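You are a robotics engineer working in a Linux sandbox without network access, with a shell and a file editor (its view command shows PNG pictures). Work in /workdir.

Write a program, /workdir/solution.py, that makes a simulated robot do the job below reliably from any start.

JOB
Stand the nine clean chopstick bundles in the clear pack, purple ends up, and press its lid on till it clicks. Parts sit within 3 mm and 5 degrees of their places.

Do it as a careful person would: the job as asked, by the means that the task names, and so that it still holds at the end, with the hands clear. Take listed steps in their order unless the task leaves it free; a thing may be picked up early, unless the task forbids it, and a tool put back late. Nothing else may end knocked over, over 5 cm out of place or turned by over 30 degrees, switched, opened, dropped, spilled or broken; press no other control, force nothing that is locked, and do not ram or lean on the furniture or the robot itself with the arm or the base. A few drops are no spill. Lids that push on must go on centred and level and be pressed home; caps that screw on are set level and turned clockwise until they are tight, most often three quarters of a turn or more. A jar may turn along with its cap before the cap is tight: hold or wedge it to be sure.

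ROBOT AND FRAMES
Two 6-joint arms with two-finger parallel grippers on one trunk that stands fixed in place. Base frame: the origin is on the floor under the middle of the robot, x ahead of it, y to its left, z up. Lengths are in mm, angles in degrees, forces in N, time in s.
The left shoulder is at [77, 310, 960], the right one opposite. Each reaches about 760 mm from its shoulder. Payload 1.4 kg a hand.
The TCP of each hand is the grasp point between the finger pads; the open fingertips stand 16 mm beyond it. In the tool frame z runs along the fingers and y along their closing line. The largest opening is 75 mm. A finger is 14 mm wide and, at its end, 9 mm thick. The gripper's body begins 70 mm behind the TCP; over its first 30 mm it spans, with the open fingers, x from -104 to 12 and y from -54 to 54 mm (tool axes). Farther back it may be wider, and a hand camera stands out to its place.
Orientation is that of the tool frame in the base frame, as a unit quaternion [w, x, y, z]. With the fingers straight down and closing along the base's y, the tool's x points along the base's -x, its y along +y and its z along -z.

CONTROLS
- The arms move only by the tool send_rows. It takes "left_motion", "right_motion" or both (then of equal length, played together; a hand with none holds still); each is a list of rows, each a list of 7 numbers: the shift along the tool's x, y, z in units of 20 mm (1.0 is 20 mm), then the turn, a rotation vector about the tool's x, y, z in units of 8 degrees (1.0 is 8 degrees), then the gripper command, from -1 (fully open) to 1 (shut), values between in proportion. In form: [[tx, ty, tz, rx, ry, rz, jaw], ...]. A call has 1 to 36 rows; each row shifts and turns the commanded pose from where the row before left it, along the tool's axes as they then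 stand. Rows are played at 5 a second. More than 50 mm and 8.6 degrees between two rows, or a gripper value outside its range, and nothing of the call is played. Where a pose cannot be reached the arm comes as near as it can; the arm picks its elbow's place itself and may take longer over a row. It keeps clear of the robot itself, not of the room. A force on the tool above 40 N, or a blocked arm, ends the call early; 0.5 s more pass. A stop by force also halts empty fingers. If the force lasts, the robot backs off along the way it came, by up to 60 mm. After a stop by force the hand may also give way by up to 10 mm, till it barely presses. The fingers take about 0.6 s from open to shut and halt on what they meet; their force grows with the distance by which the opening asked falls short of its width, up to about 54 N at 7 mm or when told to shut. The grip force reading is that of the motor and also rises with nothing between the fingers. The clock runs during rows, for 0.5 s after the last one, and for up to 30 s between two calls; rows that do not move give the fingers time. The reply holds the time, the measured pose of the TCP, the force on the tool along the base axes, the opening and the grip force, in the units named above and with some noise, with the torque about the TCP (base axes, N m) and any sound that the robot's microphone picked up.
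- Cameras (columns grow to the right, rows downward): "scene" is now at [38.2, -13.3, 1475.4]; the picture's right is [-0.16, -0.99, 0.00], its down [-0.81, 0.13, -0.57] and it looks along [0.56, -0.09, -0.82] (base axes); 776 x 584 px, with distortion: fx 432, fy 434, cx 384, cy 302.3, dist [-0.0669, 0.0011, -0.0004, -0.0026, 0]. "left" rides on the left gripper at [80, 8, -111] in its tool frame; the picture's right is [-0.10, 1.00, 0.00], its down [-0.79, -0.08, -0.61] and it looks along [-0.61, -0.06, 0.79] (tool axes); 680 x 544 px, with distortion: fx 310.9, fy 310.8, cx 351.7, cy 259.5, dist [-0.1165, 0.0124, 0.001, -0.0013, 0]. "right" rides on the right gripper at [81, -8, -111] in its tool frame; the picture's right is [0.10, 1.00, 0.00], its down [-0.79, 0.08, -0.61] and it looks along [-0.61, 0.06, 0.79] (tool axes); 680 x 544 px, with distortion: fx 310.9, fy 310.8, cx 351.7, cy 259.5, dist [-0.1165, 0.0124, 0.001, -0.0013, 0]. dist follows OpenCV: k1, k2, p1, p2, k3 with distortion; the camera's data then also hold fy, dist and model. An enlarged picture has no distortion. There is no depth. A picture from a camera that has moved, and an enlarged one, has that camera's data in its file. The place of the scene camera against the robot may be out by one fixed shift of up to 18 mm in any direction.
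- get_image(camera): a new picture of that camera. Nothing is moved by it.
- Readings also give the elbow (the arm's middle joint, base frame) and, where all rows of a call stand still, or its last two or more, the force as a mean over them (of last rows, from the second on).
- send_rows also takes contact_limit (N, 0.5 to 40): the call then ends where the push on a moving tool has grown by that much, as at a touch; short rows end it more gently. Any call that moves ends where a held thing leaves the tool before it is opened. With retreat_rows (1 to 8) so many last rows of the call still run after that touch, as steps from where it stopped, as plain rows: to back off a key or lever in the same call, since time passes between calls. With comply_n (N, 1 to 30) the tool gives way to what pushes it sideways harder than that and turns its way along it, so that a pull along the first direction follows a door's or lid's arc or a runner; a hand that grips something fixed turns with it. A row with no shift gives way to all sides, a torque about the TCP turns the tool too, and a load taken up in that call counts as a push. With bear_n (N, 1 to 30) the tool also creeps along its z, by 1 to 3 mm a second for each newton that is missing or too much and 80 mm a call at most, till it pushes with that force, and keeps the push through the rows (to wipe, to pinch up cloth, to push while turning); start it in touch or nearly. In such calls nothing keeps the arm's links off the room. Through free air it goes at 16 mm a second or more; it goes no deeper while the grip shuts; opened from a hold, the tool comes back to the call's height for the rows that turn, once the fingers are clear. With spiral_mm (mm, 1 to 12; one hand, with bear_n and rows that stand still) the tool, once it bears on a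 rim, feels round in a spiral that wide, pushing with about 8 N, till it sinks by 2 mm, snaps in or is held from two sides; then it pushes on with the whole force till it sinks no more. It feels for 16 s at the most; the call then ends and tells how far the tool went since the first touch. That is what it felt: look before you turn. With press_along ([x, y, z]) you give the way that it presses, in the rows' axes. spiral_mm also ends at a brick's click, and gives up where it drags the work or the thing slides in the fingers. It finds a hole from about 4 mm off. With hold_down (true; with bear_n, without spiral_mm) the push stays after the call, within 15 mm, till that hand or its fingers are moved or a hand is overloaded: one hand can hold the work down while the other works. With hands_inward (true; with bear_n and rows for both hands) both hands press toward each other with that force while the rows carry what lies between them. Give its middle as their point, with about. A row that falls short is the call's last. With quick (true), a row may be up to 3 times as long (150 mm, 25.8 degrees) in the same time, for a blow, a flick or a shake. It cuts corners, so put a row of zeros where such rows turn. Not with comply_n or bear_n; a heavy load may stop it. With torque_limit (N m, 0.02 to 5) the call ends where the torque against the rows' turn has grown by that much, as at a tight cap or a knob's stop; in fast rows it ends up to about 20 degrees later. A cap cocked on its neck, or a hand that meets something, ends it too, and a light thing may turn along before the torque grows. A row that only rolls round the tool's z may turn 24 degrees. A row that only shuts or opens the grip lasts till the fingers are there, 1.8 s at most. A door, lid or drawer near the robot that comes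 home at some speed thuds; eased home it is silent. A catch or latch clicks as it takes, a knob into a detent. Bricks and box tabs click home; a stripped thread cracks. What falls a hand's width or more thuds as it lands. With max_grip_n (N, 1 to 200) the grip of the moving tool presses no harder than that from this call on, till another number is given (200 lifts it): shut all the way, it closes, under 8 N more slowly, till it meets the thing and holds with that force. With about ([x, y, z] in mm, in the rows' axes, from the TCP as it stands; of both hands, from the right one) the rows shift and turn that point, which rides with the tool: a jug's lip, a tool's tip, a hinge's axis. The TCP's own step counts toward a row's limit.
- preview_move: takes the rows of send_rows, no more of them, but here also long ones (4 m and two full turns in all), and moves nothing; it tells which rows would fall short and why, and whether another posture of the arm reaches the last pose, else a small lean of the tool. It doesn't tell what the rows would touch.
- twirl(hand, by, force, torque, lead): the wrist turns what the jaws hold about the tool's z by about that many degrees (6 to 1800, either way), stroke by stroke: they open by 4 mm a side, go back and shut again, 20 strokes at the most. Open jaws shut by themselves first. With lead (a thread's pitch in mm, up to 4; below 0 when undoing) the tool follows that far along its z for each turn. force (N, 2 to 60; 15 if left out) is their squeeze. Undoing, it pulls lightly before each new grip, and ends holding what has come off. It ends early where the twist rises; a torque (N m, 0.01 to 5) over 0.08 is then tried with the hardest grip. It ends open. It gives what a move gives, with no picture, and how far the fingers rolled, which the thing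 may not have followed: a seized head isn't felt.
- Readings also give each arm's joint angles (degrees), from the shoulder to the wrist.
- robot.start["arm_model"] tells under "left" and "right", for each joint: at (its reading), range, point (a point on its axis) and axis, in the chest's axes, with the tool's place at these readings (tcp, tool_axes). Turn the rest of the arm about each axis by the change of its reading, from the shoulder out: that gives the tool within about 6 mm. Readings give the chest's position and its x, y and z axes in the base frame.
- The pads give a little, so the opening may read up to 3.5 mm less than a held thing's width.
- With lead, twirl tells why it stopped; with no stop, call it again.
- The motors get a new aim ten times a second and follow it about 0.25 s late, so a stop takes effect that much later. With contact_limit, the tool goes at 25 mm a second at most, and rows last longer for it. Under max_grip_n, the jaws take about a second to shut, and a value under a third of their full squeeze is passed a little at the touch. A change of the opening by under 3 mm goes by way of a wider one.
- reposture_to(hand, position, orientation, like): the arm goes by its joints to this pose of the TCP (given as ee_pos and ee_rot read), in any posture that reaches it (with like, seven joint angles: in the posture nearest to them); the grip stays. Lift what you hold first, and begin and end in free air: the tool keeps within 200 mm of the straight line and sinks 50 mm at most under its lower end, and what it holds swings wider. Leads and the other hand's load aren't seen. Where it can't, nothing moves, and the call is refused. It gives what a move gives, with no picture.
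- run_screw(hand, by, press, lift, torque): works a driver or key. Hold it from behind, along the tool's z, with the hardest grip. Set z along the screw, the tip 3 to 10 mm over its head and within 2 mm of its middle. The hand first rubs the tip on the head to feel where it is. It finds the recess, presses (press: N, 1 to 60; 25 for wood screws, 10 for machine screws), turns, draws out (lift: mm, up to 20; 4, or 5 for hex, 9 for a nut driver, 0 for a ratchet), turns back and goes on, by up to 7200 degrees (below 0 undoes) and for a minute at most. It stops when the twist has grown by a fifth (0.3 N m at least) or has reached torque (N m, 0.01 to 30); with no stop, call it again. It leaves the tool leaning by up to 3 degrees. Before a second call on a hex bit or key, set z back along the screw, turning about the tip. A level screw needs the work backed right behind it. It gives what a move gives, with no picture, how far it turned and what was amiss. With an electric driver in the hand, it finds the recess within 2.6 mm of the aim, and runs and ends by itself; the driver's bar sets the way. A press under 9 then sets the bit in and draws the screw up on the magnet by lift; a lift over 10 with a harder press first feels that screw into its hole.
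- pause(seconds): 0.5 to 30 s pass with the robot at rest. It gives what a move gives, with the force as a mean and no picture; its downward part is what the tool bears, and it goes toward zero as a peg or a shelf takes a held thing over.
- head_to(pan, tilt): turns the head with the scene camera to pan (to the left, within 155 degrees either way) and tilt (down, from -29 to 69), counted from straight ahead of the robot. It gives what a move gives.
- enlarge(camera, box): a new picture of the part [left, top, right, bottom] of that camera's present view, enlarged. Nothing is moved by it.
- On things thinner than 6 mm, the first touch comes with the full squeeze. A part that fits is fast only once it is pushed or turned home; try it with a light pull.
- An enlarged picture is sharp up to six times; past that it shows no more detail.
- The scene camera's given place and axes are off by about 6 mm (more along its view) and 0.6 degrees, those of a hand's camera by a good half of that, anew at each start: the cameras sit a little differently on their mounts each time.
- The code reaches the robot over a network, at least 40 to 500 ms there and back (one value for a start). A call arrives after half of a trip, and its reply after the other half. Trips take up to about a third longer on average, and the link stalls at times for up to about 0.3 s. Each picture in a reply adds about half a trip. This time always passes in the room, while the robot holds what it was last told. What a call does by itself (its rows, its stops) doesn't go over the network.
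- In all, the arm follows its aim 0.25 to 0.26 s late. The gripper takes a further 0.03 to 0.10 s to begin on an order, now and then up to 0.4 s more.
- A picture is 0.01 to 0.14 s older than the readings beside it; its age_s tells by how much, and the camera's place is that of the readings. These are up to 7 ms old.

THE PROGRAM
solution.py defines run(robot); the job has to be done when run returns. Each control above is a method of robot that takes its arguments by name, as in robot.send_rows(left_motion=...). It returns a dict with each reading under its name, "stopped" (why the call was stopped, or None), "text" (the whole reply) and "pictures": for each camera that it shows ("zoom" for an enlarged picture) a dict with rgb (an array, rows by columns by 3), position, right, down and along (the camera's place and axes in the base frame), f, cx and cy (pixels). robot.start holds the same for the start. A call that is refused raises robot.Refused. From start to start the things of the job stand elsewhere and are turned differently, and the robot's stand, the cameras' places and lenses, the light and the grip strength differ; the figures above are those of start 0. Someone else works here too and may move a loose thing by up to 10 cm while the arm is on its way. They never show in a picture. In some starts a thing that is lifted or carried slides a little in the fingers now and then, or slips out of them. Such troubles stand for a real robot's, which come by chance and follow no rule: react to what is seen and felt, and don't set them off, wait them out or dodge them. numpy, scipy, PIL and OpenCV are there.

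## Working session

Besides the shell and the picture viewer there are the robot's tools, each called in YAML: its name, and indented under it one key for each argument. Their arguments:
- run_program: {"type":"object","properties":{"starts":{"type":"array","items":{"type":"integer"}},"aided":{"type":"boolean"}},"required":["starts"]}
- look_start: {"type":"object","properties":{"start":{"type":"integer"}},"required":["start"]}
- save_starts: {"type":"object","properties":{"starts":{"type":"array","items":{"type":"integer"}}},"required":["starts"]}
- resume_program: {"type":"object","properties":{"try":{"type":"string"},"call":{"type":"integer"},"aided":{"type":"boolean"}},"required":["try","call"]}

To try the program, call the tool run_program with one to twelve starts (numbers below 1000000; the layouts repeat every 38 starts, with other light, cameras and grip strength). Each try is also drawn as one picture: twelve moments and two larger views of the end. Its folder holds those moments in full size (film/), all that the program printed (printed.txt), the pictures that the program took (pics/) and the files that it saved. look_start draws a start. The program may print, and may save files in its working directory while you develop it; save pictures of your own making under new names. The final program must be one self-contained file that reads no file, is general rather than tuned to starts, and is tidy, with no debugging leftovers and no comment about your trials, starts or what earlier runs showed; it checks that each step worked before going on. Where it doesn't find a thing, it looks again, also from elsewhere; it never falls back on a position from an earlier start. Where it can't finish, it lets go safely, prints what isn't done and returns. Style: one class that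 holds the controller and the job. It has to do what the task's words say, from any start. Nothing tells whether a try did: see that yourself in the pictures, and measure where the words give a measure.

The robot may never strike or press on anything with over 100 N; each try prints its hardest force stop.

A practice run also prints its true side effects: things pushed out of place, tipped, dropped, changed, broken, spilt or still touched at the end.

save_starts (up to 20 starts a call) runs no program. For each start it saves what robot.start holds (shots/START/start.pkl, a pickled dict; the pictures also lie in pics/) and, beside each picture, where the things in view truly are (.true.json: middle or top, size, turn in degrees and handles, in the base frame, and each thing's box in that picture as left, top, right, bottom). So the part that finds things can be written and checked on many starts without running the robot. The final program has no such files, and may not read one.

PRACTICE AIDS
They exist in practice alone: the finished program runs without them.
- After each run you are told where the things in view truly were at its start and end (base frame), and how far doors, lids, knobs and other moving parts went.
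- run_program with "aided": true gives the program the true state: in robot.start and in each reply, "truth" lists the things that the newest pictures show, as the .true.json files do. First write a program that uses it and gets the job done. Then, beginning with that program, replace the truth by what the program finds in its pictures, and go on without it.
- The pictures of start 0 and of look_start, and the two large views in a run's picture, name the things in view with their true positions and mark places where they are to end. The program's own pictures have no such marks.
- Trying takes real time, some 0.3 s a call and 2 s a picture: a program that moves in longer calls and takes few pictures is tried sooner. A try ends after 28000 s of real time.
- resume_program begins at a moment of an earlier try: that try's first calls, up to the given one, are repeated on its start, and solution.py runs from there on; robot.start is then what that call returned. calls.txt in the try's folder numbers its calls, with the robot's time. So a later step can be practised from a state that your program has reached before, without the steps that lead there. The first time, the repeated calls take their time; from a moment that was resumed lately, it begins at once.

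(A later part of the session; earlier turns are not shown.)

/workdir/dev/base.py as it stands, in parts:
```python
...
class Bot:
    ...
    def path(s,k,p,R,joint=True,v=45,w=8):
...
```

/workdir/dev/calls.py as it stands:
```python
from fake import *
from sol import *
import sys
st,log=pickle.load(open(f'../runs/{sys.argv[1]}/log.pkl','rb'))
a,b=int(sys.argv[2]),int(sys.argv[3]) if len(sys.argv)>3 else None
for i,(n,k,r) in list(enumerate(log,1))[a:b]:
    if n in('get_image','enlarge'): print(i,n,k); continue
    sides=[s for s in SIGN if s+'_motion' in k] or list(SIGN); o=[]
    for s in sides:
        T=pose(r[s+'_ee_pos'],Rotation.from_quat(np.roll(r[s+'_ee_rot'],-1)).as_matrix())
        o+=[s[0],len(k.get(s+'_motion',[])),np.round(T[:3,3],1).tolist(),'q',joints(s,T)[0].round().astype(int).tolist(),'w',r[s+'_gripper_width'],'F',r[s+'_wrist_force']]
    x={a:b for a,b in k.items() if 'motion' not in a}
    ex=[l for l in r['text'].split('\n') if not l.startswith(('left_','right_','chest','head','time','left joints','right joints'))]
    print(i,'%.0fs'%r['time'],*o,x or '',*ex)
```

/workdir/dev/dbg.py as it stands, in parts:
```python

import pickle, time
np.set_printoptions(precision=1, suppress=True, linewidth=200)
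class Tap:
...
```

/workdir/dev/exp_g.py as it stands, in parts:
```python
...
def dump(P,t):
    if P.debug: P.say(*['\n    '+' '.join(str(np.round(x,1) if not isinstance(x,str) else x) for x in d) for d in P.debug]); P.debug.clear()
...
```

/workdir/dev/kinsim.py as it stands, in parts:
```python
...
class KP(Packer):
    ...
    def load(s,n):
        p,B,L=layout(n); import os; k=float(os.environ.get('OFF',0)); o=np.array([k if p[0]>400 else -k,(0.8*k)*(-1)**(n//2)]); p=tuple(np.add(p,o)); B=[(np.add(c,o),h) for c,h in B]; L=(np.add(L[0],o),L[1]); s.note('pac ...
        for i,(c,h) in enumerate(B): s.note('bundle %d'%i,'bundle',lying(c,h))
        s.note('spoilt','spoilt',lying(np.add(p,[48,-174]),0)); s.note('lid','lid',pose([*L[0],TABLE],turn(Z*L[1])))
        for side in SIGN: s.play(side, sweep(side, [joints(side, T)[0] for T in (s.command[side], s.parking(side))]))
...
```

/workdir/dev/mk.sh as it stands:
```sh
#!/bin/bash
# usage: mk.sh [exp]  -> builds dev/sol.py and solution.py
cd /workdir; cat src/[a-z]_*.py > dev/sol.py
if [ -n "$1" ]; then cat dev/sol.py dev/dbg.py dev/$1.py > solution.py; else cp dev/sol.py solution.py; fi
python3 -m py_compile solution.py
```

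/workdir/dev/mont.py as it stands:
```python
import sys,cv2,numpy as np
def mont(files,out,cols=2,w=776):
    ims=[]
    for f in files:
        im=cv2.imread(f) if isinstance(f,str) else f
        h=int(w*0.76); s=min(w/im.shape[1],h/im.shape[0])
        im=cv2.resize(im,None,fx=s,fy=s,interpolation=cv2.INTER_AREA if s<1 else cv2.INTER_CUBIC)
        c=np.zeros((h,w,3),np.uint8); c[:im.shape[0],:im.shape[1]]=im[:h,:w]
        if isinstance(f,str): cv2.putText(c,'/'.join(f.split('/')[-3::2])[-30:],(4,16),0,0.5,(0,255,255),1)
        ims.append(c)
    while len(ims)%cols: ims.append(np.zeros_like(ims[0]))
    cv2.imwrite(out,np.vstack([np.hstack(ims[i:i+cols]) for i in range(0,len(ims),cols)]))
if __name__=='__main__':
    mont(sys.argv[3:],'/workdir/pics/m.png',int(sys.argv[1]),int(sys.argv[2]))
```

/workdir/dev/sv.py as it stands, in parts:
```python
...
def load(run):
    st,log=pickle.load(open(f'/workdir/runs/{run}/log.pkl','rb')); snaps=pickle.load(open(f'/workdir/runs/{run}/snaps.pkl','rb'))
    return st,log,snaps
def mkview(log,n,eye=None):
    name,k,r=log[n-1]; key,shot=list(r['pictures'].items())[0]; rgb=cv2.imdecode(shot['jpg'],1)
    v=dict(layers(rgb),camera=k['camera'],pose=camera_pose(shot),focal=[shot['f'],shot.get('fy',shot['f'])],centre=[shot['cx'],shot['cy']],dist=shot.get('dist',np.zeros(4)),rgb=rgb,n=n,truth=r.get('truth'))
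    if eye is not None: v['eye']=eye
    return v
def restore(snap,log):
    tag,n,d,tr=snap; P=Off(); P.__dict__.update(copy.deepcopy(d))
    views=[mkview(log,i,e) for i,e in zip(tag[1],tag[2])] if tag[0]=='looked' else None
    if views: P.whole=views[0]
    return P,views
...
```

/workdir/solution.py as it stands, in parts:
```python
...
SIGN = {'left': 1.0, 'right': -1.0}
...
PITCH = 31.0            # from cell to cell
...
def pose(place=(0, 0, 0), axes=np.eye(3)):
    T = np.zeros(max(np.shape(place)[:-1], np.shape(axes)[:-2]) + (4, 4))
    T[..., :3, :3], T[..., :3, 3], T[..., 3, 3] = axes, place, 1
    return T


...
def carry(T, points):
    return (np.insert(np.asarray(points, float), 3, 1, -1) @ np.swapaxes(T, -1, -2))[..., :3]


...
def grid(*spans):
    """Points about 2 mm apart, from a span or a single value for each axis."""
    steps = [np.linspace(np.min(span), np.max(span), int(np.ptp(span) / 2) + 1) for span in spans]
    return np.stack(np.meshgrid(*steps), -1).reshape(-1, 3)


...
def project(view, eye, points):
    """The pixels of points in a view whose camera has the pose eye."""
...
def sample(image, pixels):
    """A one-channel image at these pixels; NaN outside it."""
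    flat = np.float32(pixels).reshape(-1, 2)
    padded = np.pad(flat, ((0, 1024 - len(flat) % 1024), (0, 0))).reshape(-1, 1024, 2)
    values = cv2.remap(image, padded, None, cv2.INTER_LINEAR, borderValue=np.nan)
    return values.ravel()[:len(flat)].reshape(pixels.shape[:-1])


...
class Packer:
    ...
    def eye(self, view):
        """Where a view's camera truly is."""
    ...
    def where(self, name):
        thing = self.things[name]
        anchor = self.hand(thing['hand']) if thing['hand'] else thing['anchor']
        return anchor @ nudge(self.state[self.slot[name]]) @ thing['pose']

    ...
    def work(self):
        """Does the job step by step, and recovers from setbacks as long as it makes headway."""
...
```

```bash
cd /workdir/dev; cat ../runs/036_start238/notes.txt | cut -c1-170 | head -90; cat ../runs/036_start238/printed.txt | tail -20
```

```text
5 measure ['scene'] pack gr9 moved [ 9.6 -1.2 -0.  -0.   0.  -0. ]
8 measure ['scene', 'scene', 'scene'] ck:9|0:999|1:999|2:999|3:999|4:999|5:194|6:999|7:999|8:999|9:979
12 measure ['left'] ck:9|0:9|1:699|2:|3:799|4:999|6:|7:699|8:9|9:999
14 measure ['left'] ck:9|0:9|1:899|2:|3:899|4:599|6:|7:999|8:|9:759
16 measure ['left'] ck:9|0:8|1:999|2:|3:998|4:97|6:|7:999|8:|9:
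18 measure ['left'] ck:9|0:87|1:99|2:|3:|4:|6:|7:99|8:9|9:
22 measure ['right'] ck:9|0:99|1:9|2:999|3:599|4:6|6:999|7:999|8:999|9:9
24 measure ['right'] ck:9|0:999|1:9|2:999|3:|4:|6:99|7:|8:999|9:
26 measure ['right'] ck:9|0:999|1:|2:999|3:|4:|6:998|7:|8:|9:
28 measure ['right'] ck:9|0:999|1:9|2:99|3:|4:|6:|7:89|8:|9:9
29 measure ['scene', 'left', 'left', 'left', 'left', 'right', 'right', 'right', 'right'] lid co9 fa9 ne9 ta7 moved [-0.8  0.2 -0.2 -0.1  0.1  2. ]
29     lid lid [150.1  11.   -0.3] z [  0.   0. 100.]
29     bundle 5 spoilt [  48.3 -171.2   12.3] z [-100.    0.   -0.]
29 surveyed 9 + 0
32 measure ['left'] ck:9|0:|1:999|2:|3:999|4:99|6:|7:999|8:|9:9|id:
44 measure ['right', 'scene'] bundle 1 ba9 cu9 to9 moved [ 0.2  0.1  0.7  0.1 -0.2  0. ]
53 measure ['left', 'scene'] bundle 1 ba8 bo9 cu8 to8 moved [-2.   3.4 -5.6 -0.2 -0.8  0.1]
62 measure ['left', 'scene'] bundle 1 ba8 bo8 cu5 fo9 moved [-2.1 -1.7 -0.2 -0.1  1.2  0.2]
83 measure ['left'] ck:|0:|2:|3:999|4:99|6:|7:99|8:|9:998|id:999
95 measure ['right', 'scene'] bundle 7 ba9 cu9 moved [ 0.5  0.  -0.6  0.  -0.5  0. ]
107 measure ['left', 'scene'] bundle 7 ba8 cu8 moved [-0.3  2.2 -3.9 -0.8 -0.2  0. ]
116 measure ['left', 'scene'] bundle 7 ba7 bo9 cu8 fo9 moved [-1.8 -3.8  0.6  1.3  0.8 -0.1]
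136 measure ['left'] ck:|0:|2:|3:999|4:99|6:|8:|9:999|id:996
148 measure ['right', 'scene'] bundle 3 ba8 cu6 to9 moved [-1.6 -0.1  0.4  0.4  0.  -0.1]
159 measure ['left', 'scene'] bundle 3 ba9 bo0 cu9 to9 moved [-2.7  5.8  2.1 -1.5 -1.2 -0. ]
167 measure ['left', 'scene'] bundle 3 ba8 bo9 cu8 fo9 moved [-0.7 -1.5  0.3  0.7  0.3  0.1]
188 measure ['right'] ck:|0:999|2:979|4:|6:9|8:99|9:|id:99
197 measure ['left', 'scene'] bundle 2 ba6 cu1 moved [-1.2  0.2  1.3  0.3 -0.5  0. ]
197 measure ['left', 'scene'] bundle 2 ba8 cu1 moved [-1.6 -0.4  1.5 -0.7 -0.6 -0.1]
206 measure ['left', 'scene'] bundle 2 ba6 bo4 cu1 fo0 moved [-1.2  0.7  1.   0.2  0.6  0.1]
206 measure ['left', 'scene'] bundle 2 ba6 bo3 cu2 fo9 moved [13.8  0.5 24.2  0.3 -7.4 -1. ]
224 >>> Setback: the bundle does not stand in its cell.
233 measure ['left'] ck:9|0:|4:999|6:8|8:9|9:999|id:994
235 measure ['left'] ck:9|0:|4:599|6:|8:|9:979|id:999
237 measure ['left'] ck:9|0:|4:98|6:|8:|9:|id:9997
239 measure ['left'] ck:9|0:|4:|6:|8:9|9:|id:995
243 measure ['right'] ck:4|0:99|4:5|6:999|8:999|9:9|id:998
245 measure ['right'] ck:6|0:999|4:|6:99|8:999|9:|id:998
247 measure ['right'] ck:7|0:999|4:3|6:898|8:|9:|id:998
249 measure ['right'] ck:5|0:999|4:7|6:|8:|9:7|id:998
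250 measure ['scene', 'left', 'left', 'left', 'left', 'right', 'right', 'right', 'right'] bundle 1 ba5 cu5 si1 moved [-0.3 -0.1  6.3  1.3  2.1  1. ]
250     lid lid [150.2  10.9  -0.5] z [ -0.   0. 100.]
250     bundle 1 bundle [-41.6 -32.9 131.6] z [  9.   1. 100.]
250     bundle 5 spoilt [  48.5 -171.2   12.2] z [-100.    0.   -0.]
250 surveyed 6 + 3
254 measure ['left'] ck:4|0:|4:|6:|8:|9:|id:|1:971
254 >>> Setback: the bundle is not where it was.
264 measure ['left'] ck:9|0:|4:99|6:|8:9|9:999|id:99
266 measure ['left'] ck:9|0:|4:699|6:|8:|9:999|id:898
268 measure ['left'] ck:9|0:|4:98|6:|8:|9:|id:9998
270 measure ['left'] ck:9|0:|4:|6:|8:5|9:|id:997
274 measure ['right'] ck:4|0:99|4:6|6:999|8:999|9:9|id:998
276 measure ['right'] ck:6|0:999|4:|6:99|8:999|9:|id:998
278 measure ['right'] ck:6|0:999|4:5|6:97|8:|9:|id:997
280 measure ['right'] ck:5|0:999|4:8|6:3|8:|9:7|id:998
281 measure ['scene', 'left', 'left', 'left', 'left', 'right', 'right', 'right', 'right'] bundle 1 ba4 cu3 si1 moved [-3.4 -1.1  5.5 -0.2  0.2  0.7]
281     lid lid [150.2  10.9  -0.5] z [ -0.   0. 100.]
281     bundle 1 bundle [-36.1 -37.4 127.8] z [ 6. 11. 99.]
281     bundle 5 spoilt [  48.4 -171.2   12.2] z [-100.    0.   -0.]
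281 surveyed 6 + 3
284 measure ['left'] ck:9|0:|4:|6:|8:|9:|id:|1:221
284 >>> Setback: the bundle is not where it was.
294 measure ['left'] ck:9|0:|4:999|6:8|8:9|9:999|id:994
296 measure ['left'] ck:9|0:|4:599|6:|8:|9:699|id:998
298 measure ['left'] ck:9|0:|4:99|6:|8:|9:|id:9998
300 measure ['left'] ck:9|0:|4:|6:|8:9|9:|id:895
304 measure ['right'] ck:4|0:99|4:5|6:999|8:999|9:9|id:997
306 measure ['right'] ck:7|0:999|4:|6:99|8:999|9:|id:999
308 measure ['right'] ck:5|0:999|4:3|6:998|8:|9:|id:997
310 measure ['right'] ck:6|0:999|4:6|6:|8:|9:|id:898
311 measure ['scene', 'left', 'left', 'left', 'left', 'right', 'right', 'right', 'right'] bundle 1 ba4 cu5 si0 moved [-0.4  0.3  4.  -0.5  1.3  1. ]
311     lid lid [150.2  10.8  -0.5] z [ -0.   0. 100.]
311     bundle 1 bundle [-40.9 -29.7 131.8] z [  9.  -2. 100.]
311     bundle 5 spoilt [  48.3 -171.2   12.2] z [-100.    0.   -0.]
311 surveyed 6 + 3
314 measure ['left'] ck:3|0:|4:|6:6|8:|9:|id:|1:872
324 measure ['right', 'scene'] bundle 1 ba9 to9 moved [ 0.1 -0.3 -2.  -0.7  1.  -0. ]
335 measure ['left', 'scene'] bundle 1 ba8 bo5 cu7 to9 moved [ 0.5 -3.7  3.6  0.8  0.4  0. ]
344 measure ['left', 'scene'] bundle 1 ba9 bo8 cu7 fo9 moved [-0.2  0.7  0.7 -0.   0.   0. ]
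361 measure ['left', 'scene'] bundle 1 ba8 bo9 cu6 fo9 moved [ 0.4  0.4 -0.7 -0.  -0.2  0. ]
377 measure ['left', 'scene'] bundle 1 ba9 bo9 cu8 fo9 moved [ 0.1 -0.   0.3  0.  -0.  -0. ]
392 measure ['left', 'scene'] bundle 1 ba6 bo9 cu7 fo9 moved [ 0.1  0.3 -0.3 -0.1 -0.   0. ]
407 measure ['left', 'scene'] bundle 1 ba9 bo9 cu6 fo9 moved [ 0.1 -0.  -0.1  0.1 -0.  -0. ]
422 measure ['left', 'scene'] bundle 1 ba8 bo9 cu6 fo9 moved [ 0.1 -0.  -0.1 -0.  -0.   0. ]
442 measure ['left'] ck:|0:|4:99|6:|8:|9:99|id:996
454 measure ['right', 'scene'] bundle 4 ba9 cu9 moved [ 0.3 -0.  -0.4  0.2 -0.3  0. ]
464 measure ['left', 'scene'] bundle 4 ba7 bo2 cu6 moved [-0.6  3.  -1.6 -1.3 -0.2  0. ]
464 measure ['left', 'scene'] bundle 4 ba8 bo3 cu8 moved [-0.6  3.3 -1.8 -0.8 -0.2  0. ]
473 measure ['left', 'scene'] bundle 4 ba8 bo9 cu6 fo9 moved [ 0.2  0.5  0.2  1.8 -0.1 -0. ]
495 measure ['right'] ck:|0:9|6:890|8:96|9:|id:98
[224] Setback: the bundle does not stand in its cell.
[254] Setback: the bundle is not where it was.
[284] Setback: the bundle is not where it was.
[495] Setback: the bundle is not where it was.
[525] Setback: the bundle is not where it was.
[571] Setback: the left hand missed.
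[579] Setback: a move was stopped in row 11 (right hand): the arm was blocked (hand on something outside); the commanded pose is now the measured one.
[591] Setback: the left hand missed.
[603] Setback: the left hand missed.
[608] Setback: the right arm fell short.
[622] Setback: the left hand missed.
[635] Setback: the left hand missed.
[641] Setback: the right arm fell short.
[653] Setback: the left hand missed.
[667] Setback: the left hand missed.
[675] Setback: a move was stopped in row 1 (right hand): the force on the tool passed its limit at 40 N (the readings are from after the stop); the commanded pose is now the measured one.
[686] Not done: 5 of nine bundles stand in the pack, and the lid is not home.
```

```bash
cd /workdir/dev; cat fake.py | cut -c1-220; ls *.py | tr '\n' ' '; cat ed.py; ls ../runs/*/log.pkl | wc -l; df -h /workdir | tail -1; free -g | head -2
```

```text
import pickle,json,numpy as np,cv2,time
np.set_printoptions(precision=2,suppress=True,linewidth=200)
class Fake:
    def __init__(s,start): s.start=start; s.queue=[]
    def get_image(s,camera,**k): return s.queue.pop(0) if s.queue else s.start
    enlarge=get_image
def shot(n): return pickle.load(open(f'/workdir/shots/{n}/start.pkl','rb'))
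def truth(n): return json.load(open(f'/workdir/shots/{n}/pics/000_scene.true.json'))['things']
class Replay:
    """feeds the logged replies of a run, in order"""
    class Refused(Exception): pass
    def __init__(s,run):
        import glob
        s.start,s.log=pickle.load(open(glob.glob(f'/workdir/runs/{run}*/log.pkl')[0] if not run.endswith('/') else f'/workdir/runs/{run}log.pkl','rb')); s.i=0
        for name,k,r in s.log:
            for p in (r.get('pictures') or {}).values():
                if 'jpg' in p: p['rgb']=cv2.imdecode(p['jpg'],1)
    def __getattr__(s,name):
        def call(**k):
            while s.log[s.i][0]!=name: s.i+=1
            s.i+=1; return s.log[s.i-1][2]
        return call
base.py body_hit.py body_pull.py boxcal.py calls.py cb.py dbg.py dropview.py ed.py ends.py exp_a.py exp_b.py exp_c.py exp_cal.py exp_d.py exp_e.py exp_f.py exp_g.py exp_h.py exp_j.py exp_k.py exp_m.py exp_n.py exp_p.py fake.py fh.py h1.py h2.py hc.py ho.py hunt.py hunt2.py hv.py ik.py kin.py kinlid.py kinsim.py l1.py l2.py l3.py l4.py l5.py l6.py m1.py m2.py m3.py m4.py m5.py m6.py m7.py m8.py m9.py mem.py mkprobe.py mont.py ng.py plain_032.py plot_trace.py pr.py press.py r1.py r2.py r3.py r4.py reach.py rm.py runstat.py shot.py sol.py st1.py st2.py st3.py st4.py sv.py t1.py t2.py t3.py tl.py vis.py import glob
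def sub(a,b,files='/workdir/src/*.py'):
    hits=[f for f in glob.glob(files) if a in open(f).read()]
    assert len(hits)==1 and open(hits[0]).read().count(a)==1,(a,hits)
    s=open(hits[0]).read(); open(hits[0],'w').write(s.replace(a,b))
95
/dev/vda        252G  8.3G   73G  11% /
               total        used        free      shared  buff/cache   available
Mem:               3           0           3           0           0           3
```

```bash
cd /workdir/dev; ls ../runs/036_start238/pics | head -12; ls ../runs/036_start238/pics | wc -l; sed -n 1,12p ../runs/036_start238/calls.txt | cut -c1-150; cat cb.py | head -30
```

```text
000_left.json
000_left.png
000_right.json
000_right.png
000_scene.json
000_scene.png
005_scene.json
005_scene.png
006_zoom.json
006_zoom.png
007_zoom.json
007_zoom.png
284
1 2.6 s send_rows
2 5.0 s send_rows
3 6.2 s head_to
4 6.3 s get_image
5 7.2 s enlarge
6 7.5 s enlarge
7 7.8 s enlarge
8 8.1 s enlarge
9 17.3 s get_image
10 19.1 s send_rows
11 23.4 s send_rows
12 23.5 s get_image
from sv import *
def rd(r,s): return pose(r[s+'_ee_pos'],Rotation.from_quat(np.roll(r[s+'_ee_rot'],-1)).as_matrix())
def prep(run,i,keep):
    st,log,snaps=load(run); P,_=restore(snaps[i],log)
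    for n in P.named('bundle'):
        if n not in keep: del P.things[n]
    while len(P.named('standing'))<9-len(keep): P.things[P.expect_in_cell()]['kind']='standing'
    return P,log
if __name__=='__main__':
  for run,i,keep,calls in (('031_start186',1,['bundle 2'],(416,417,418,419,420)),('031_start172',5,['bundle 2'],(476,477,478))):
    P,log=prep(run,i,keep); t=time.time()
    name,side,grip,out,opening=P.choose_bundle(); T=P.where(name)@grip
    print(run,side,opening,grip[:3,3].round(),T[:3,3].round(),'z',T[:3,2].round(2),'y',T[:3,1].round(2),'room',P.room(side,[OTHER[side],*P.named('bundle','spoilt')],opening)(T),time.time()-t)
    for c in calls:
        H=P.hand(side,rd(log[c-1][2],side)); 
        print(c,H[:3,3].round(),H[:3,2].round(2),[round(float(clearance(cloud([s]),thing_solids('lid',P.where('lid'))).min()),1) for s in hand_solids(H,38)],'pack',round(float(clearance(cloud(hand_solids(H,38)),P.solids(without=['lid',*SIGN,'bundle 2'])).min()),1))
```

```bash
cd /workdir/dev; export OMP_NUM_THREADS=1 OPENBLAS_NUM_THREADS=1; mkdir -p fih; cat > rp.py <<'E'
# exact replay of a run with its own code; dumps the state at each find_in_hand
import sys,pickle,glob,copy,cv2,numpy as np,os
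run=sys.argv[1]; d=f'/workdir/runs/{run}/'
src=open(d+'solution.py').read(); src=src[:src.index('\nimport pickle, time')]
ns={}; exec(src,ns)
class R:
    class Refused(Exception): pass
    def __init__(s): s.start,s.log=pickle.load(open(d+'log.pkl','rb')); s.i=0
    def __getattr__(s,name):
        def call(**k):
            if s.i>=len(s.log) or s.log[s.i][0]!=name: print(run,'out of step at',s.i); raise SystemExit
            r=s.log[s.i][2]; s.i+=1
            return dict(r,pictures={c:dict(p,rgb=cv2.imread(d+'pics/%03d_%s.png'%(s.i+1,c))[...,::-1].copy()) for c,p in r['pictures'].items()}) if name in('get_image','enlarge') else r
        return call
out=[]
class P(ns['Packer']):
    def picture(s,camera,around=None):
        v=super().picture(camera,around); v['n']=s.robot.i; v['file']=d+'pics/%03d_%s.png'%(s.robot.i+1,camera if around is None else 'zoom'); return v
    def find_in_hand(s,name,views):
        st=copy.deepcopy({k:v for k,v in s.__dict__.items() if k not in('robot','whole','reply')})
        r=super().find_in_hand(name,views)
        out.append(dict(run=run,n=s.robot.i,name=name,state=st,after=s.state.copy(),shares=r,stage=sys._getframe(1).f_code.co_name,views=[{k:v for k,v in w.items() if not(isinstance(v,np.ndarray) and v.size>1000)} for w in views]))
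        return r
try: P(R()).work()
finally: pickle.dump(out,open(f'fih/{run}.pkl','wb')); print(run,len(out))
E
ls ../runs/036_start238/pics | sed -n 7,24p | tr '\n' ' '; grep -n "get_image\|enlarge" ../runs/036_start238/calls.txt | head -8; python3 calls.py 036_start238 0 14 | cut -c1-60
```

```text
005_scene.json 005_scene.png 006_zoom.json 006_zoom.png 007_zoom.json 007_zoom.png 008_zoom.json 008_zoom.png 009_zoom.json 009_zoom.png 010_scene.json 010_scene.png 014_left.json 014_left.png 016_left.json 016_left.png 020_left.json 020_left.png 4:4 6.3 s get_image
5:5 7.2 s enlarge
6:6 7.5 s enlarge
7:7 7.8 s enlarge
8:8 8.1 s enlarge
9:9 17.3 s get_image
12:12 23.5 s get_image
14:14 28.6 s get_image
1 3s l 9 [249.9, 480.8, 1030.6] q [44, -9, 101, 69, -3, 9] w
2 5s r 9 [249.8, -480.5, 1030.0] q [-44, -9, 102, 69, 3, -9]
3 6s l 0 [249.8, 480.8, 1030.4] q [44, -9, 101, 69, -3, 9] w
4 get_image {'camera': 'scene'}
5 enlarge {'camera': 'scene', 'box': [315, 254, 456, 360]}
6 enlarge {'camera': 'scene', 'box': [415, 215, 611, 363]}
7 enlarge {'camera': 'scene', 'box': [304, 232, 482, 366]}
8 enlarge {'camera': 'scene', 'box': [179, 242, 358, 377]}
9 get_image {'camera': 'scene'}
10 19s l 3 [249.3, 479.7, 1031.5] q [44, -10, 102, 69, -3, 9
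11 23s l 18 [366.1, 121.2, 1007.3] q [-31, 9, 88, 63, 5, -15
12 get_image {'camera': 'left'}
13 28s l 9 [378.0, 230.7, 993.4] q [-13, 7, 93, 64, 3, -11] 
14 get_image {'camera': 'left'}
```

```bash
cd /workdir/dev; export OMP_NUM_THREADS=1 OPENBLAS_NUM_THREADS=1; python3 - <<'E'
s=open('rp.py').read()
s=s.replace("s.i=0\n","s.i=0; s.files=sorted((f for f in glob.glob(d+'pics/*.png') if not os.path.basename(f).startswith('000')),key=lambda f:int(os.path.basename(f).split('_')[0]))\n",1)
s=s.replace("            return dict(r,pictures","            if name in('get_image','enlarge'): s.file=s.files.pop(0)\n            return dict(r,pictures")
s=s.replace("cv2.imread(d+'pics/%03d_%s.png'%(s.i+1,c))","cv2.imread(s.file)")
s=s.replace("v['file']=d+'pics/%03d_%s.png'%(s.robot.i+1,camera if around is None else 'zoom')","v['file']=s.robot.file")
open('rp.py','w').write(s)
E
time python3 rp.py 036_start238 2>&1 | tail -5
```

```text
Setback: the left arm fell short.
036_start238 out of step at 165
036_start238 8
real	2m15.354s
user	2m7.090s
sys	0m1.152s
```

```bash
cd /workdir/dev; ls ../runs/036_start238/o_19* ../runs/036_start238/o_20*; python3 mont.py 3 620 ../runs/036_start238/o_19[3-7].jpg ../runs/036_start238/o_20[5-6].jpg ../runs/036_start238/o_16[67].jpg
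```

```text
../runs/036_start238/o_195.jpg
../runs/036_start238/o_197.jpg
../runs/036_start238/o_205.jpg
../runs/036_start238/o_206.jpg
```

View /workdir/pics/m.png

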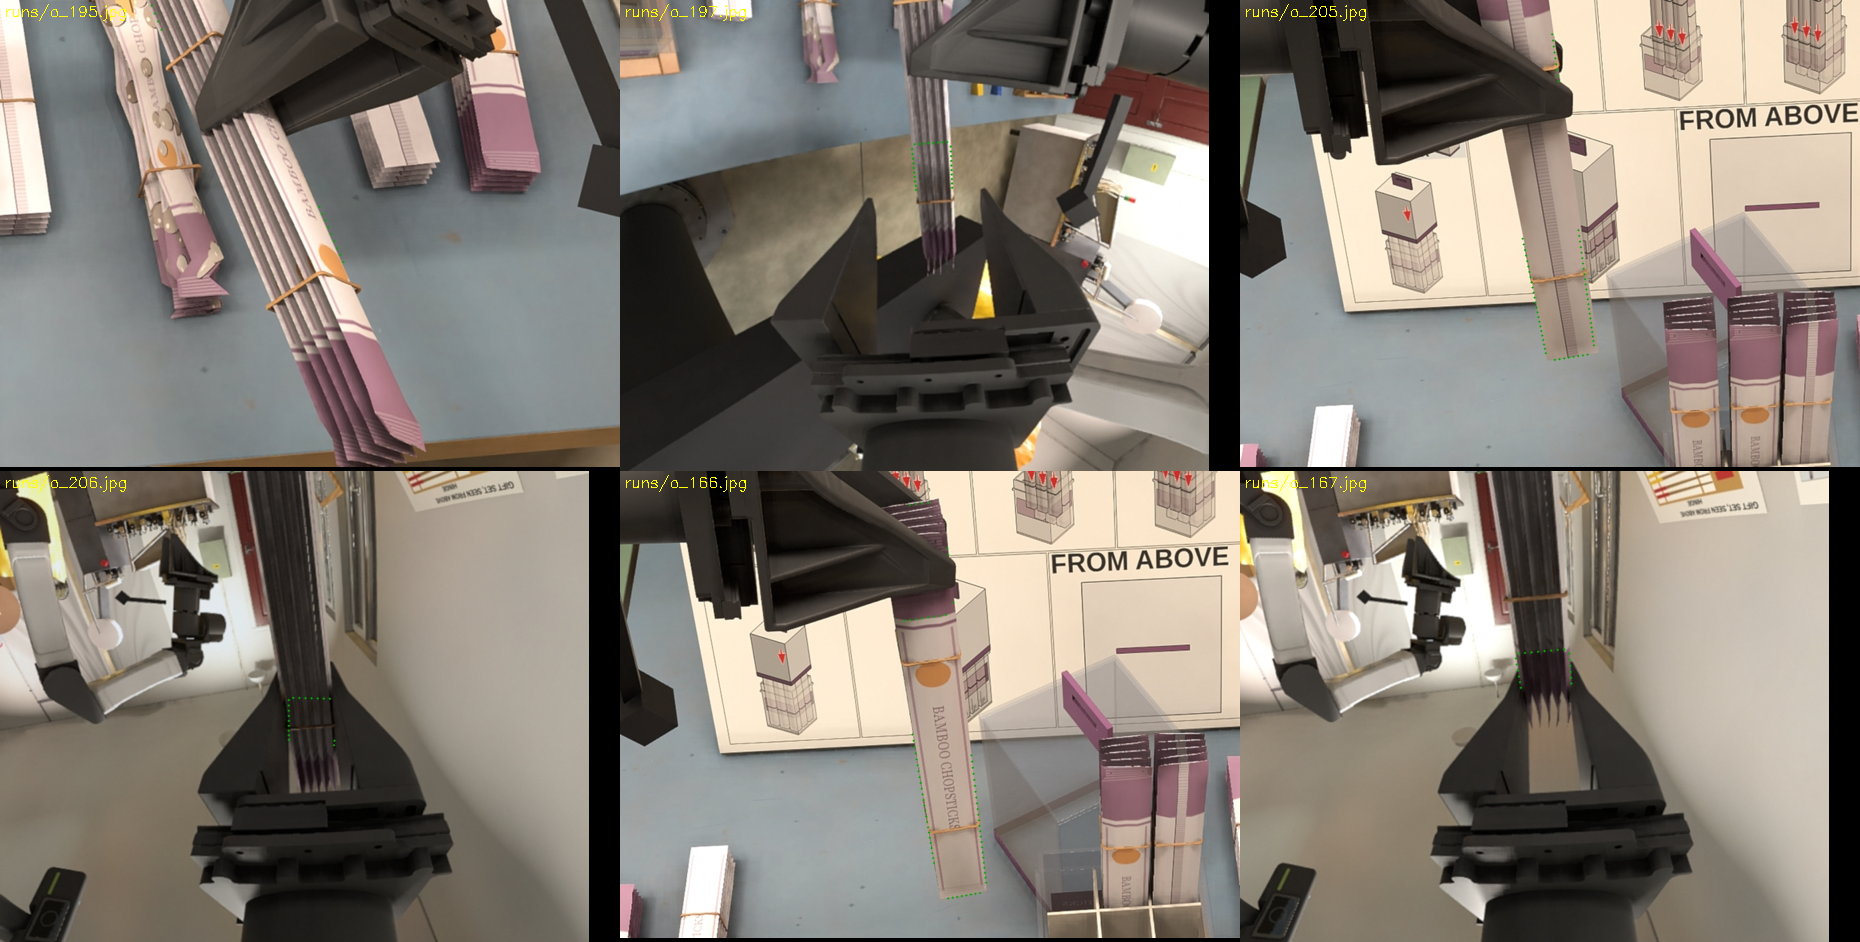

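```bash
cd /workdir/dev; python3 - <<'E'
import glob,re,collections
rows=[]
for f in sorted(glob.glob('../runs/0[23]*/notes.txt')):
    if int(f.split('/')[2][:3])<24: continue
    L=[l for l in open(f) if re.match(r"\d+ measure \['(left|right)', 'scene'\] bundle",l)]
    by=collections.OrderedDict()
    for l in L:
        n=int(l.split()[0]); sh=dict((a,int(b)) for a,b in re.findall(r' ([a-z]{2})(\d)',l.split('moved')[0].split('bundle')[1]))
        by.setdefault(n,[]).append(sh)
    for n,v in by.items():
        val=lambda i:(sum(v[i].values())/len(v[i])/10+.05 if v[i] else 1)-(3,11)[min(i,1)]/80
        rows.append((f.split('/')[2],n,v[max(range(len(v)),key=val)]))
print(len(rows))
st=[r for r in rows if 'fo' in r[2]]
print('with foot',len(st))
for k in ('ba','bo','cu','fo'): print(k,sorted(collections.Counter(r[2].get(k,-1) for r in st).items()))
print([r for r in st if r[2].get('cu',0)<=2 or r[2].get('bo',0)<6 or r[2].get('fo',0)<5])
ho=[r for r in rows if 'fo' not in r[2]]
for k in ('ba','bo','cu','to'): print(k,sorted(collections.Counter(r[2].get(k,-1) for r in ho).items()))
print([r for r in ho if max(r[2].get('cu',0),r[2].get('to',0))<=3])
E
```

```text
1045
with foot 421
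ba [(0, 2), (1, 2), (2, 6), (3, 5), (4, 13), (5, 36), (6, 69), (7, 96), (8, 121), (9, 71)]
bo [(0, 1), (1, 3), (2, 4), (3, 5), (4, 4), (5, 3), (6, 2), (7, 16), (8, 58), (9, 325)]
cu [(0, 2), (1, 3), (2, 2), (3, 12), (4, 15), (5, 47), (6, 155), (7, 77), (8, 97), (9, 11)]
fo [(0, 54), (1, 5), (2, 6), (3, 6), (5, 3), (6, 11), (7, 10), (8, 11), (9, 315)]
[('026_start39', 50, {'ba': 3, 'bo': 9, 'cu': 6, 'fo': 2}), ('026_start39', 89, {'ba': 5, 'bo': 9, 'cu': 3, 'fo': 0, 'to': 8}), ('026_start39', 129, {'ba': 3, 'bo': 9, 'cu': 7, 'fo': 2}), ('026_start39', 210, {'ba': 5, 'bo': 9, 'cu': 6, 'fo': 0}), ('026_start39', 365, {'ba': 7, 'bo': 7, 'cu': 7, 'fo': 0, 'to': 9}), ('026_start4', 134, {'ba': 9, 'bo': 9, 'cu': 8, 'fo': 0}), ('026_start4', 184, {'ba': 6, 'bo': 4, 'cu': 6, 'fo': 9, 'to': 5}), ('026_start4', 233, {'ba': 8, 'bo': 9, 'cu': 6, 'fo': 0}), ('026_start4', 270, {'ba': 9, 'bo': 9, 'cu': 6, 'fo': 0, 'to': 7}), ('026_start4', 307, {'ba': 8, 'bo': 9, 'cu': 6, 'fo': 0, 'to': 7}), ('027_start0', 233, {'ba': 5, 'bo': 3, 'cu': 5, 'fo': 9}), ('027_start0', 385, {'ba': 7, 'bo': 9, 'cu': 8, 'fo': 0}), ('027_start0', 567, {'ba': 8, 'bo': 8, 'cu': 7, 'fo': 0}), ('027_start0', 618, {'ba': 8, 'bo': 9, 'cu': 6, 'fo': 0}), ('027_start21', 109, {'ba': 7, 'bo': 8, 'cu': 7, 'fo': 0}), ('027_start21', 227, {'ba': 6, 'bo': 8, 'cu': 6, 'fo': 3}), ('027_start21', 308, {'ba': 5, 'bo': 3, 'cu': 5, 'fo': 0, 'to': 0}), ('027_start21', 538, {'ba': 7, 'bo': 8, 'cu': 5, 'fo': 0, 'to': 9}), ('027_start33', 59, {'ba': 8, 'bo': 9, 'cu': 5, 'fo': 0}), ('027_start33', 208, {'ba': 8, 'bo': 8, 'cu': 3, 'fo': 1}), ('027_start33', 247, {'ba': 9, 'bo': 9, 'cu': 5, 'fo': 0, 'to': 8}), ('028_start1', 399, {'ba': 7, 'bo': 9, 'cu': 6, 'fo': 0, 'to': 8}), ('028_start1', 673, {'ba': 8, 'bo': 4, 'cu': 6, 'fo': 0, 'to':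 6}), ('028_start16', 51, {'ba': 6, 'bo': 9, 'cu': 7, 'fo': 0}), ('028_start16', 298, {'ba': 8, 'bo': 1, 'cu': 5, 'fo': 1, 'to': 1}), ('028_start16', 438, {'ba': 9, 'bo': 9, 'cu': 6, 'fo': 3, 'to': 9}), ('028_start16', 561, {'ba': 8, 'bo': 4, 'cu': 9, 'fo': 9, 'to': 9}), ('028_start2', 266, {'ba': 6, 'bo': 8, 'cu': 8, 'fo': 0, 'to': 9}), ('028_start2', 396, {'ba': 7, 'bo': 8, 'cu': 6, 'fo': 0, 'to': 7}), ('028_start2', 411, {'ba': 9, 'bo': 7, 'cu': 5, 'fo': 0, 'to': 7}), ('028_start2', 503, {'ba': 7, 'bo': 8, 'cu': 7, 'fo': 3, 'to': 9}), ('028_start21', 280, {'ba': 6, 'bo': 9, 'cu': 5, 'fo': 0}), ('028_start21', 473, {'ba': 6, 'bo': 9, 'cu': 6, 'fo': 0}), ('028_start21', 563, {'ba': 6, 'bo': 8, 'cu': 6, 'fo': 0}), ('028_start23', 98, {'ba': 8, 'bo': 9, 'cu': 7, 'fo': 0}), ('028_start23', 325, {'ba': 9, 'bo': 1, 'cu': 9, 'fo': 0, 'to': 9}), ('028_start23', 457, {'ba': 8, 'bo': 7, 'cu': 6, 'fo': 0, 'to': 6}), ('028_start23', 475, {'ba': 8, 'bo': 7, 'cu': 4, 'fo': 0, 'to': 7}), ('028_start23', 493, {'ba': 8, 'bo': 8, 'cu': 4, 'fo': 0, 'to': 7}), ('028_start23', 511, {'ba': 7, 'bo': 7, 'cu': 3, 'fo': 0, 'to': 7}), ('028_start23', 529, {'ba': 7, 'bo': 7, 'cu': 5, 'fo': 0, 'to': 7}), ('028_start23', 547, {'ba': 7, 'bo': 8, 'cu': 3, 'fo': 0, 'to': 7}), ('028_start23', 565, {'ba': 7, 'bo': 8, 'cu': 3, 'fo': 0, 'to': 7}), ('028_start23', 583, {'ba': 8, 'bo': 6, 'cu': 5, 'fo': 0, 'to': 7}), ('028_start23', 601, {'ba': 9, 'bo': 8, 'cu': 4, 'fo': 0, 'to': 7}), ('028_start23', 619, {'ba': 9, 'bo': 8, 'cu': 4, 'fo': 0, 'to': 7}), ('028_start23', 690, {'ba': 9, 'bo': 9, 'cu': 8, 'fo': 0, 'to': 8}), ('028_start26', 51, {'ba': 2, 'bo': 4, 'cu': 1, 'fo': 0, 'to': 2}), ('028_start26', 60, {'ba': 6, 'bo': 9, 'cu': 1, 'fo': 0}), ('028_start26', 102, {'ba': 4, 'bo': 9, 'cu': 6, 'fo': 0}), ('028_start26',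 151, {'ba': 7, 'bo': 9, 'cu': 6, 'fo': 0}), ('028_start26', 221, {'ba': 6, 'bo': 9, 'cu': 7, 'fo': 0}), ('028_start26', 367, {'ba': 5, 'bo': 9, 'cu': 6, 'fo': 0, 'to': 8}), ('028_start26', 540, {'ba': 2, 'bo': 2, 'cu': 5, 'fo': 8}), ('028_start33', 135, {'ba': 6, 'bo': 9, 'cu': 7, 'fo': 0}), ('028_start33', 348, {'ba': 7, 'bo': 8, 'cu': 6, 'fo': 0, 'to': 9}), ('028_start33', 481, {'ba': 8, 'bo': 7, 'cu': 6, 'fo': 0}), ('028_start33', 520, {'ba': 7, 'bo': 5, 'cu': 8, 'fo': 0}), ('028_start33', 615, {'ba': 7, 'bo': 7, 'cu': 6, 'fo': 0, 'to': 6}), ('028_start7', 62, {'ba': 6, 'bo': 9, 'cu': 8, 'fo': 0}), ('028_start7', 167, {'ba': 9, 'bo': 9, 'cu': 8, 'fo': 0}), ('028_start7', 307, {'ba': 7, 'bo': 9, 'cu': 8, 'fo': 0, 'to': 9}), ('030_start131', 525, {'ba': 4, 'bo': 2, 'cu': 1, 'fo': 7, 'to': 7}), ('030_start131', 589, {'ba': 6, 'bo': 3, 'cu': 3, 'fo': 8, 'to': 6}), ('031_start155', 208, {'ba': 9, 'bo': 0, 'cu': 6, 'fo': 7, 'to': 8}), ('031_start158', 49, {'ba': 8, 'bo': 9, 'cu': 6, 'fo': 2, 'to': 7}), ('031_start158', 90, {'ba': 7, 'bo': 9, 'cu': 7, 'fo': 0, 'to': 9}), ('031_start158', 139, {'ba': 8, 'bo': 9, 'cu': 6, 'fo': 3}), ('031_start158', 177, {'ba': 8, 'bo': 9, 'cu': 7, 'fo': 3, 'to': 8}), ('031_start158', 226, {'ba': 7, 'bo': 9, 'cu': 6, 'fo': 1, 'to': 9}), ('031_start158', 264, {'ba': 9, 'bo': 9, 'cu': 8, 'fo': 1, 'to': 9}), ('031_start158', 317, {'ba': 7, 'bo': 9, 'cu': 6, 'fo': 3, 'to': 8}), ('031_start158', 357, {'ba': 8, 'bo': 9, 'cu': 6, 'fo': 2, 'to': 7}), ('031_start163', 51, {'ba': 9, 'bo': 9, 'cu': 6, 'fo': 2}), ('033_start191', 642, {'ba': 8, 'bo': 5, 'cu': 5, 'fo': 9, 'to': 9}), ('036_start228', 104, {'ba': 4, 'bo': 9, 'cu': 2, 'fo': 9}), ('036_start231', 147, {'ba': 5, 'bo': 5, 'cu': 7, 'fo': 9}), ('036_start237', 239, {'ba': 7, 'bo': 9, 'cu': 8, 'fo':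 2}), ('036_start238', 206, {'ba': 6, 'bo': 3, 'cu': 2, 'fo': 9}), ('036_start238', 564, {'ba': 0, 'bo': 1, 'cu': 0, 'fo': 1, 'to': 3}), ('036_start238', 599, {'ba': 0, 'bo': 2, 'cu': 3, 'fo': 0, 'to': 0}), ('036_start238', 615, {'ba': 1, 'bo': 2, 'cu': 4, 'fo': 7, 'to': 0}), ('036_start238', 630, {'ba': 1, 'bo': 3, 'cu': 0, 'fo': 0, 'to': 5})]
ba [(-1, 6), (0, 7), (2, 8), (3, 20), (4, 31), (5, 44), (6, 88), (7, 119), (8, 154), (9, 147)]
bo [(-1, 477), (0, 12), (1, 21), (2, 22), (3, 19), (4, 18), (5, 13), (6, 12), (7, 8), (8, 12), (9, 10)]
cu [(-1, 34), (0, 19), (1, 6), (2, 13), (3, 40), (4, 20), (5, 62), (6, 70), (7, 69), (8, 117), (9, 174)]
to [(-1, 370), (0, 26), (1, 8), (2, 8), (3, 4), (5, 5), (6, 6), (7, 16), (8, 64), (9, 117)]
[('026_start39', 199, {'ba': 5, 'cu': 2}), ('026_start39', 398, {'ba': 6, 'cu': 3}), ('026_start4', 123, {'ba': 7, 'cu': 2}), ('026_start4', 214, {'ba': 9}), ('027_start0', 484, {'ba': 0, 'cu': 0}), ('027_start0', 495, {'ba': 0, 'cu': 0}), ('027_start0', 506, {'ba': 0, 'cu': 0}), ('027_start0', 559, {'ba': 6, 'cu': 2}), ('027_start0', 648, {'ba': 8, 'cu': 1}), ('027_start21', 207, {'ba': 8}), ('027_start21', 261, {'ba': 5, 'cu': 1}), ('027_start21', 477, {'ba': 9, 'cu': 3}), ('027_start33', 41, {'ba': 9}), ('027_start7', 214, {'ba': 2}), ('028_start16', 206, {'ba': 9, 'cu': 3}), ('028_start16', 419, {'ba': 6}), ('028_start21', 172, {'ba': 9, 'cu': 3}), ('028_start21', 503, {'ba': 9}), ('028_start23', 422, {'ba': 8}), ('028_start26', 264, {'ba': 2, 'bo': 3, 'cu': 3, 'to': 0}), ('028_start26', 531, {'ba': 2, 'cu': 3}), ('028_start26', 571, {'ba': 9, 'cu': 2}), ('028_start26', 590, {'ba': 9, 'bo': 9, 'cu': 3}), ('028_start33', 43, {'ba': 9}), ('028_start33', 415, {'ba': 8}), ('028_start7', 43, {'ba': 9}), ('030_start131', 188, {'ba': 8}), ('030_start131',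 371, {'ba': 8}), ('030_start136', 44, {'ba': 8, 'cu': 3}), ('030_start136', 104, {'ba': 7, 'bo': 2, 'cu': 1}), ('030_start149', 382, {}), ('030_start150', 291, {'ba': 7, 'cu': 2}), ('030_start150', 302, {'ba': 0, 'cu': 1, 'to': 1}), ('030_start150', 425, {'ba': 9, 'cu': 3}), ('031_start155', 501, {'ba': 9}), ('031_start158', 207, {}), ('031_start164', 291, {'ba': 7, 'cu': 3}), ('031_start165', 44, {'ba': 4}), ('031_start165', 320, {'ba': 9, 'cu': 3}), ('031_start165', 414, {'ba': 9}), ('031_start170', 41, {'ba': 9}), ('031_start172', 92, {'ba': 5, 'cu': 2}), ('031_start172', 484, {'ba': 8, 'cu': 3, 'to': 0}), ('031_start184', 390, {'ba': 9}), ('031_start186', 189, {'ba': 8, 'cu': 3}), ('031_start186', 346, {'ba': 6, 'bo': 0, 'cu': 3}), ('033_start191', 273, {'ba': 9}), ('033_start222', 172, {'ba': 9, 'cu': 3}), ('036_start228', 333, {'ba': 9}), ('036_start230', 43, {'ba': 9, 'cu': 3}), ('036_start232', 250, {}), ('036_start235', 569, {'ba': 9}), ('036_start238', 197, {'ba': 6, 'cu': 1}), ('036_start238', 648, {'ba': 2, 'bo': 4, 'cu': 3}), ('036_start238', 662, {'ba': 2, 'bo': 4, 'cu': 2}), ('036_start242', 122, {'ba': 9}), ('036_start243', 347, {}), ('036_start244', 171, {}), ('036_start244', 385, {'ba': 9, 'cu': 3}), ('036_start247', 348, {'ba': 7}), ('036_start249', 403, {'ba': 9, 'cu': 3})]
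```

```bash
cd /workdir/dev; cat sv.py | cut -c1-200 | head -30; cat runstat.py | cut -c1-200; cat ends.py | cut -c1-200
```

```text
"""offline replay of surveys from snaps.pkl"""
from fake import *
from sol import *
import sys,copy
class Off(Packer):
    def __init__(s): pass
def load(run):
    st,log=pickle.load(open(f'/workdir/runs/{run}/log.pkl','rb')); snaps=pickle.load(open(f'/workdir/runs/{run}/snaps.pkl','rb'))
    return st,log,snaps
def mkview(log,n,eye=None):
    name,k,r=log[n-1]; key,shot=list(r['pictures'].items())[0]; rgb=cv2.imdecode(shot['jpg'],1)
    v=dict(layers(rgb),camera=k['camera'],pose=camera_pose(shot),focal=[shot['f'],shot.get('fy',shot['f'])],centre=[shot['cx'],shot['cy']],dist=shot.get('dist',np.zeros(4)),rgb=rgb,n=n,truth=r.get('tr
    if eye is not None: v['eye']=eye
    return v
def restore(snap,log):
    tag,n,d,tr=snap; P=Off(); P.__dict__.update(copy.deepcopy(d))
    views=[mkview(log,i,e) for i,e in zip(tag[1],tag[2])] if tag[0]=='looked' else None
    if views: P.whole=views[0]
    return P,views
def draw(view,P,solids,col=(0,200,0),k=2,im=None):
    if im is None: im=cv2.resize(view['rgb'][...,::-1].copy(),None,fx=k,fy=k,interpolation=cv2.INTER_CUBIC)
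    for T,h in solids:
        C=np.array(list(itertools.product((-1,1),repeat=3)))
        px=project(view,view['eye'],carry(T,C*h))*k
        for i,j in itertools.combinations(range(8),2):
            if np.abs(C[i]-C[j]).sum()==2: cv2.line(im,tuple(np.int32(px[i]).tolist()),tuple(np.int32(px[j]).tolist()),col,1,cv2.LINE_AA)
    return im
def crop(view,im,point,k=2,r=250):
    c=project(view,view['eye'],point)*k; x,y=np.int32(np.clip(c,r,[im.shape[1]-r,im.shape[0]-r])); return im[y-r:y+r,x-r:x+r]
import sys,glob,pickle,re,numpy as np
for d in sorted(glob.glob('/workdir/runs/%s_*'%sys.argv[1])):
    try: st,log=pickle.load(open(d+'/log.pkl','rb'))
    except Exception: continue
    N=open(d+'/notes.txt').read().split('\n')
    ins=sorted({int(l.split()[0]) for l in N if "'scene'] bundle" in l and ' bo' in l and ' fo' in l})
    lid=[int(l.split()[0]) for l in N if "['scene'] lid" in l]
    F=[(round(float(np.linalg.norm(r[s+'_wrist_force']))),i+1) for i,(n,k,r) in enumerate(log) for s in('left','right') if s+'_motion' in k]
    print(d[-8:],'looks',len(ins),'lid',lid,'forces>6',[(i,f) for f,i in F if f>6 and i<len(log)-28],[(i+1,r['heard']) for i,(n,k,r) in enumerate(log) if r.get('heard')])
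import sys,glob,cv2
from mont import mont
ims=[]
for d in sorted(glob.glob('/workdir/runs/%s_*'%sys.argv[1])):
    f=sorted(glob.glob(d+'/pics/*zoom*.png')+glob.glob(d+'/pics/*zoom*.jpg'))
    if not f: continue
    im=cv2.imread(f[-1]); cv2.putText(im,d.split('start')[-1]+' '+f[-1].split('/')[-1][:4],(8,40),0,1.3,(0,255,255),3); ims.append(im)
mont(ims,'/workdir/pics/m.png',4,470)
```

```bash
cd /workdir/dev; export OMP_NUM_THREADS=1 OPENBLAS_NUM_THREADS=1; ./mk.sh >/dev/null; cp plain_032.py ../solution.py; cat > cc.py <<'E'
from sv import *
import glob
out=[]
for d in sorted(glob.glob('/workdir/runs/03[0136]_*/snaps.pkl')):
    run=d.split('/')[-2]
    if run in('036_start238',): continue
    st,log,snaps=load(run); k=0
    for i,(n,kw,r) in enumerate(log):
        if n!='enlarge' or i<30 or log[i-1][0]!='send_rows' or log[i-2][0]!='send_rows': continue
        sn=[s for s in snaps if s[1]<=i and s[0][0]=='surveyed']
        if not sn: continue
        f=sn[-1][2]['filler']; p=log[i-1][2]
        if abs(p[f+'_gripper_width']-45)>1.5 or abs(p[f+'_ee_pos'][1])<430 or f+'_motion' not in log[i-1][1] or k>=9: continue
        if abs(log[i-3][2].get(f+'_gripper_width',0)-45)>1.5 or log[i-4][2].get(f+'_gripper_width',0)>30: continue
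        k+=1
        P,_=restore(sn[-1],log); v=mkview(log,i+1); eye=P.eye(v); pack=P.where('pack')
        for c in range(9):
            row,col=divmod(c,3); T=pack@pose([PITCH*(1-row),PITCH*(col-1)*SIGN[f],132])
            s=lambda pts,l='purple':sample(v[l],project(v,eye,carry(T,pts))).ravel()
            out.append(dict(run=run,n=i+1,k=k,c=c,band=s(grid(-12,(-8,8),(85,100))),tall=s(grid(-12,(-7,7),(85,115))),top=s(grid((-8,8),(-7,7),118)),body=s(grid(-12,(-8,8),(56,70))),bright=s(grid(-12,(-8,8),(56,70)),'red')))
    print(run,k,end='; ',flush=True)
pickle.dump(out,open('cc.pkl','wb'))
E
timeout 550 python3 cc.py; python3 - <<'E'
import pickle,numpy as np
np.set_printoptions(precision=2,suppress=True,linewidth=200)
o=pickle.load(open('cc.pkl','rb'))
full={r['run'] for r in o if r['k']==9}
o=[r for r in o if r['run'] in full and np.isfinite(r['tall']).all()]
pos=[r for r in o if r['c']==r['k']-1]; neg=[r for r in o if r['c']>=r['k']]
print(len(pos),len(neg))
F={'old':lambda r:min(r['band'].mean(),r['band'].mean()-2*np.nanmean(r['body'])+.2),'tall25':lambda r:np.percentile(r['tall'],25),'tallmed':lambda r:np.median(r['tall']),'top':lambda r:np.nanmean(r['top']),'body':lambda r:np.nanmean(r['body']),
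'new':lambda r:np.percentile(r['tall'],30)-max(np.nanmean(r['body']),0)}
for k,f in F.items():
    p=np.sort([f(r) for r in pos]); n=np.sort([f(r) for r in neg])[::-1]
    print(k,'pos',p[:6],np.median(p),p[-3:],'neg',n[:8],np.median(n))
for k in('old','new'): print([(r['run'][-8:],r['n'],r['k'],r['c'],round(float(F[k](r)),2)) for r in sorted(neg,key=F[k])[::-1][:8]])
E
```

```text
030_start131 9; 030_start136 9; 030_start149 9; 030_start150 9; 031_start155 9; 031_start157 9; 031_start158 9; 031_start160 9; 031_start163 9; 031_start164 9; 031_start165 9; 031_start170 9; 031_start172 9; 031_start177 9; 031_start184 9; 031_start186 9; 033_start191 9; 033_start222 9; 036_start228 9; 036_start230 9; 036_start231 9; 036_start232 9; 036_start235 9; 036_start237 9; 036_start242 9; 036_start243 9; 036_start244 9; 036_start247 9; 036_start249 9; 261 1037
old pos [0.36 0.36 0.36 0.36 0.37 0.37] 0.48242283 [0.69 0.7  0.71] neg [0.41 0.4  0.36 0.35 0.35 0.35 0.32 0.32] 0.0054447153
tall25 pos [0.02 0.03 0.05 0.05 0.06 0.06] 0.27439433 [0.69 0.69 0.7 ] neg [0.16 0.16 0.16 0.15 0.15 0.15 0.15 0.15] -0.017529272
tallmed pos [0.49 0.49 0.49 0.49 0.5  0.5 ] 0.6114656 [0.72 0.72 0.72] neg [0.38 0.27 0.26 0.22 0.19 0.17 0.17 0.17] 0.04141462
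top pos [0.27 0.28 0.28 0.28 0.28 0.29] 0.39934582 [0.5 0.5 0.5] neg [0.74 0.73 0.73 0.73 0.72 0.72 0.71 0.71] 0.26415488
body pos [-0.1  -0.1  -0.1  -0.09 -0.09 -0.09] 0.081195384 [0.17 0.17 0.18] neg [nan nan nan nan nan nan nan nan] nan
new pos [0.06 0.07 0.07 0.07 0.08 0.08] 0.28654444 [0.6  0.6  0.61] neg [nan nan nan nan nan nan nan nan] nan
[('start164', 66, 1, 2, 0.41), ('start164', 106, 2, 2, 0.4), ('start149', 79, 1, 2, 0.36), ('start149', 150, 2, 2, 0.35), ('start164', 66, 1, 3, 0.35), ('start228', 80, 1, 8, 0.35), ('start228', 122, 2, 8, 0.32), ('start150', 103, 1, 1, 0.32)]
[('start184', 154, 3, 8, 0.14), ('start184', 103, 2, 7, 0.13), ('start184', 154, 3, 7, 0.13), ('start184', 207, 4, 8, 0.13), ('start184', 207, 4, 7, 0.12), ('start230', 248, 4, 7, 0.12), ('start230', 157, 2, 7, 0.11), ('start247', 127, 2, 8, 0.11)]<stdin>:8: RuntimeWarning: Mean of empty slice
<stdin>:9: RuntimeWarning: Mean of empty slice
```

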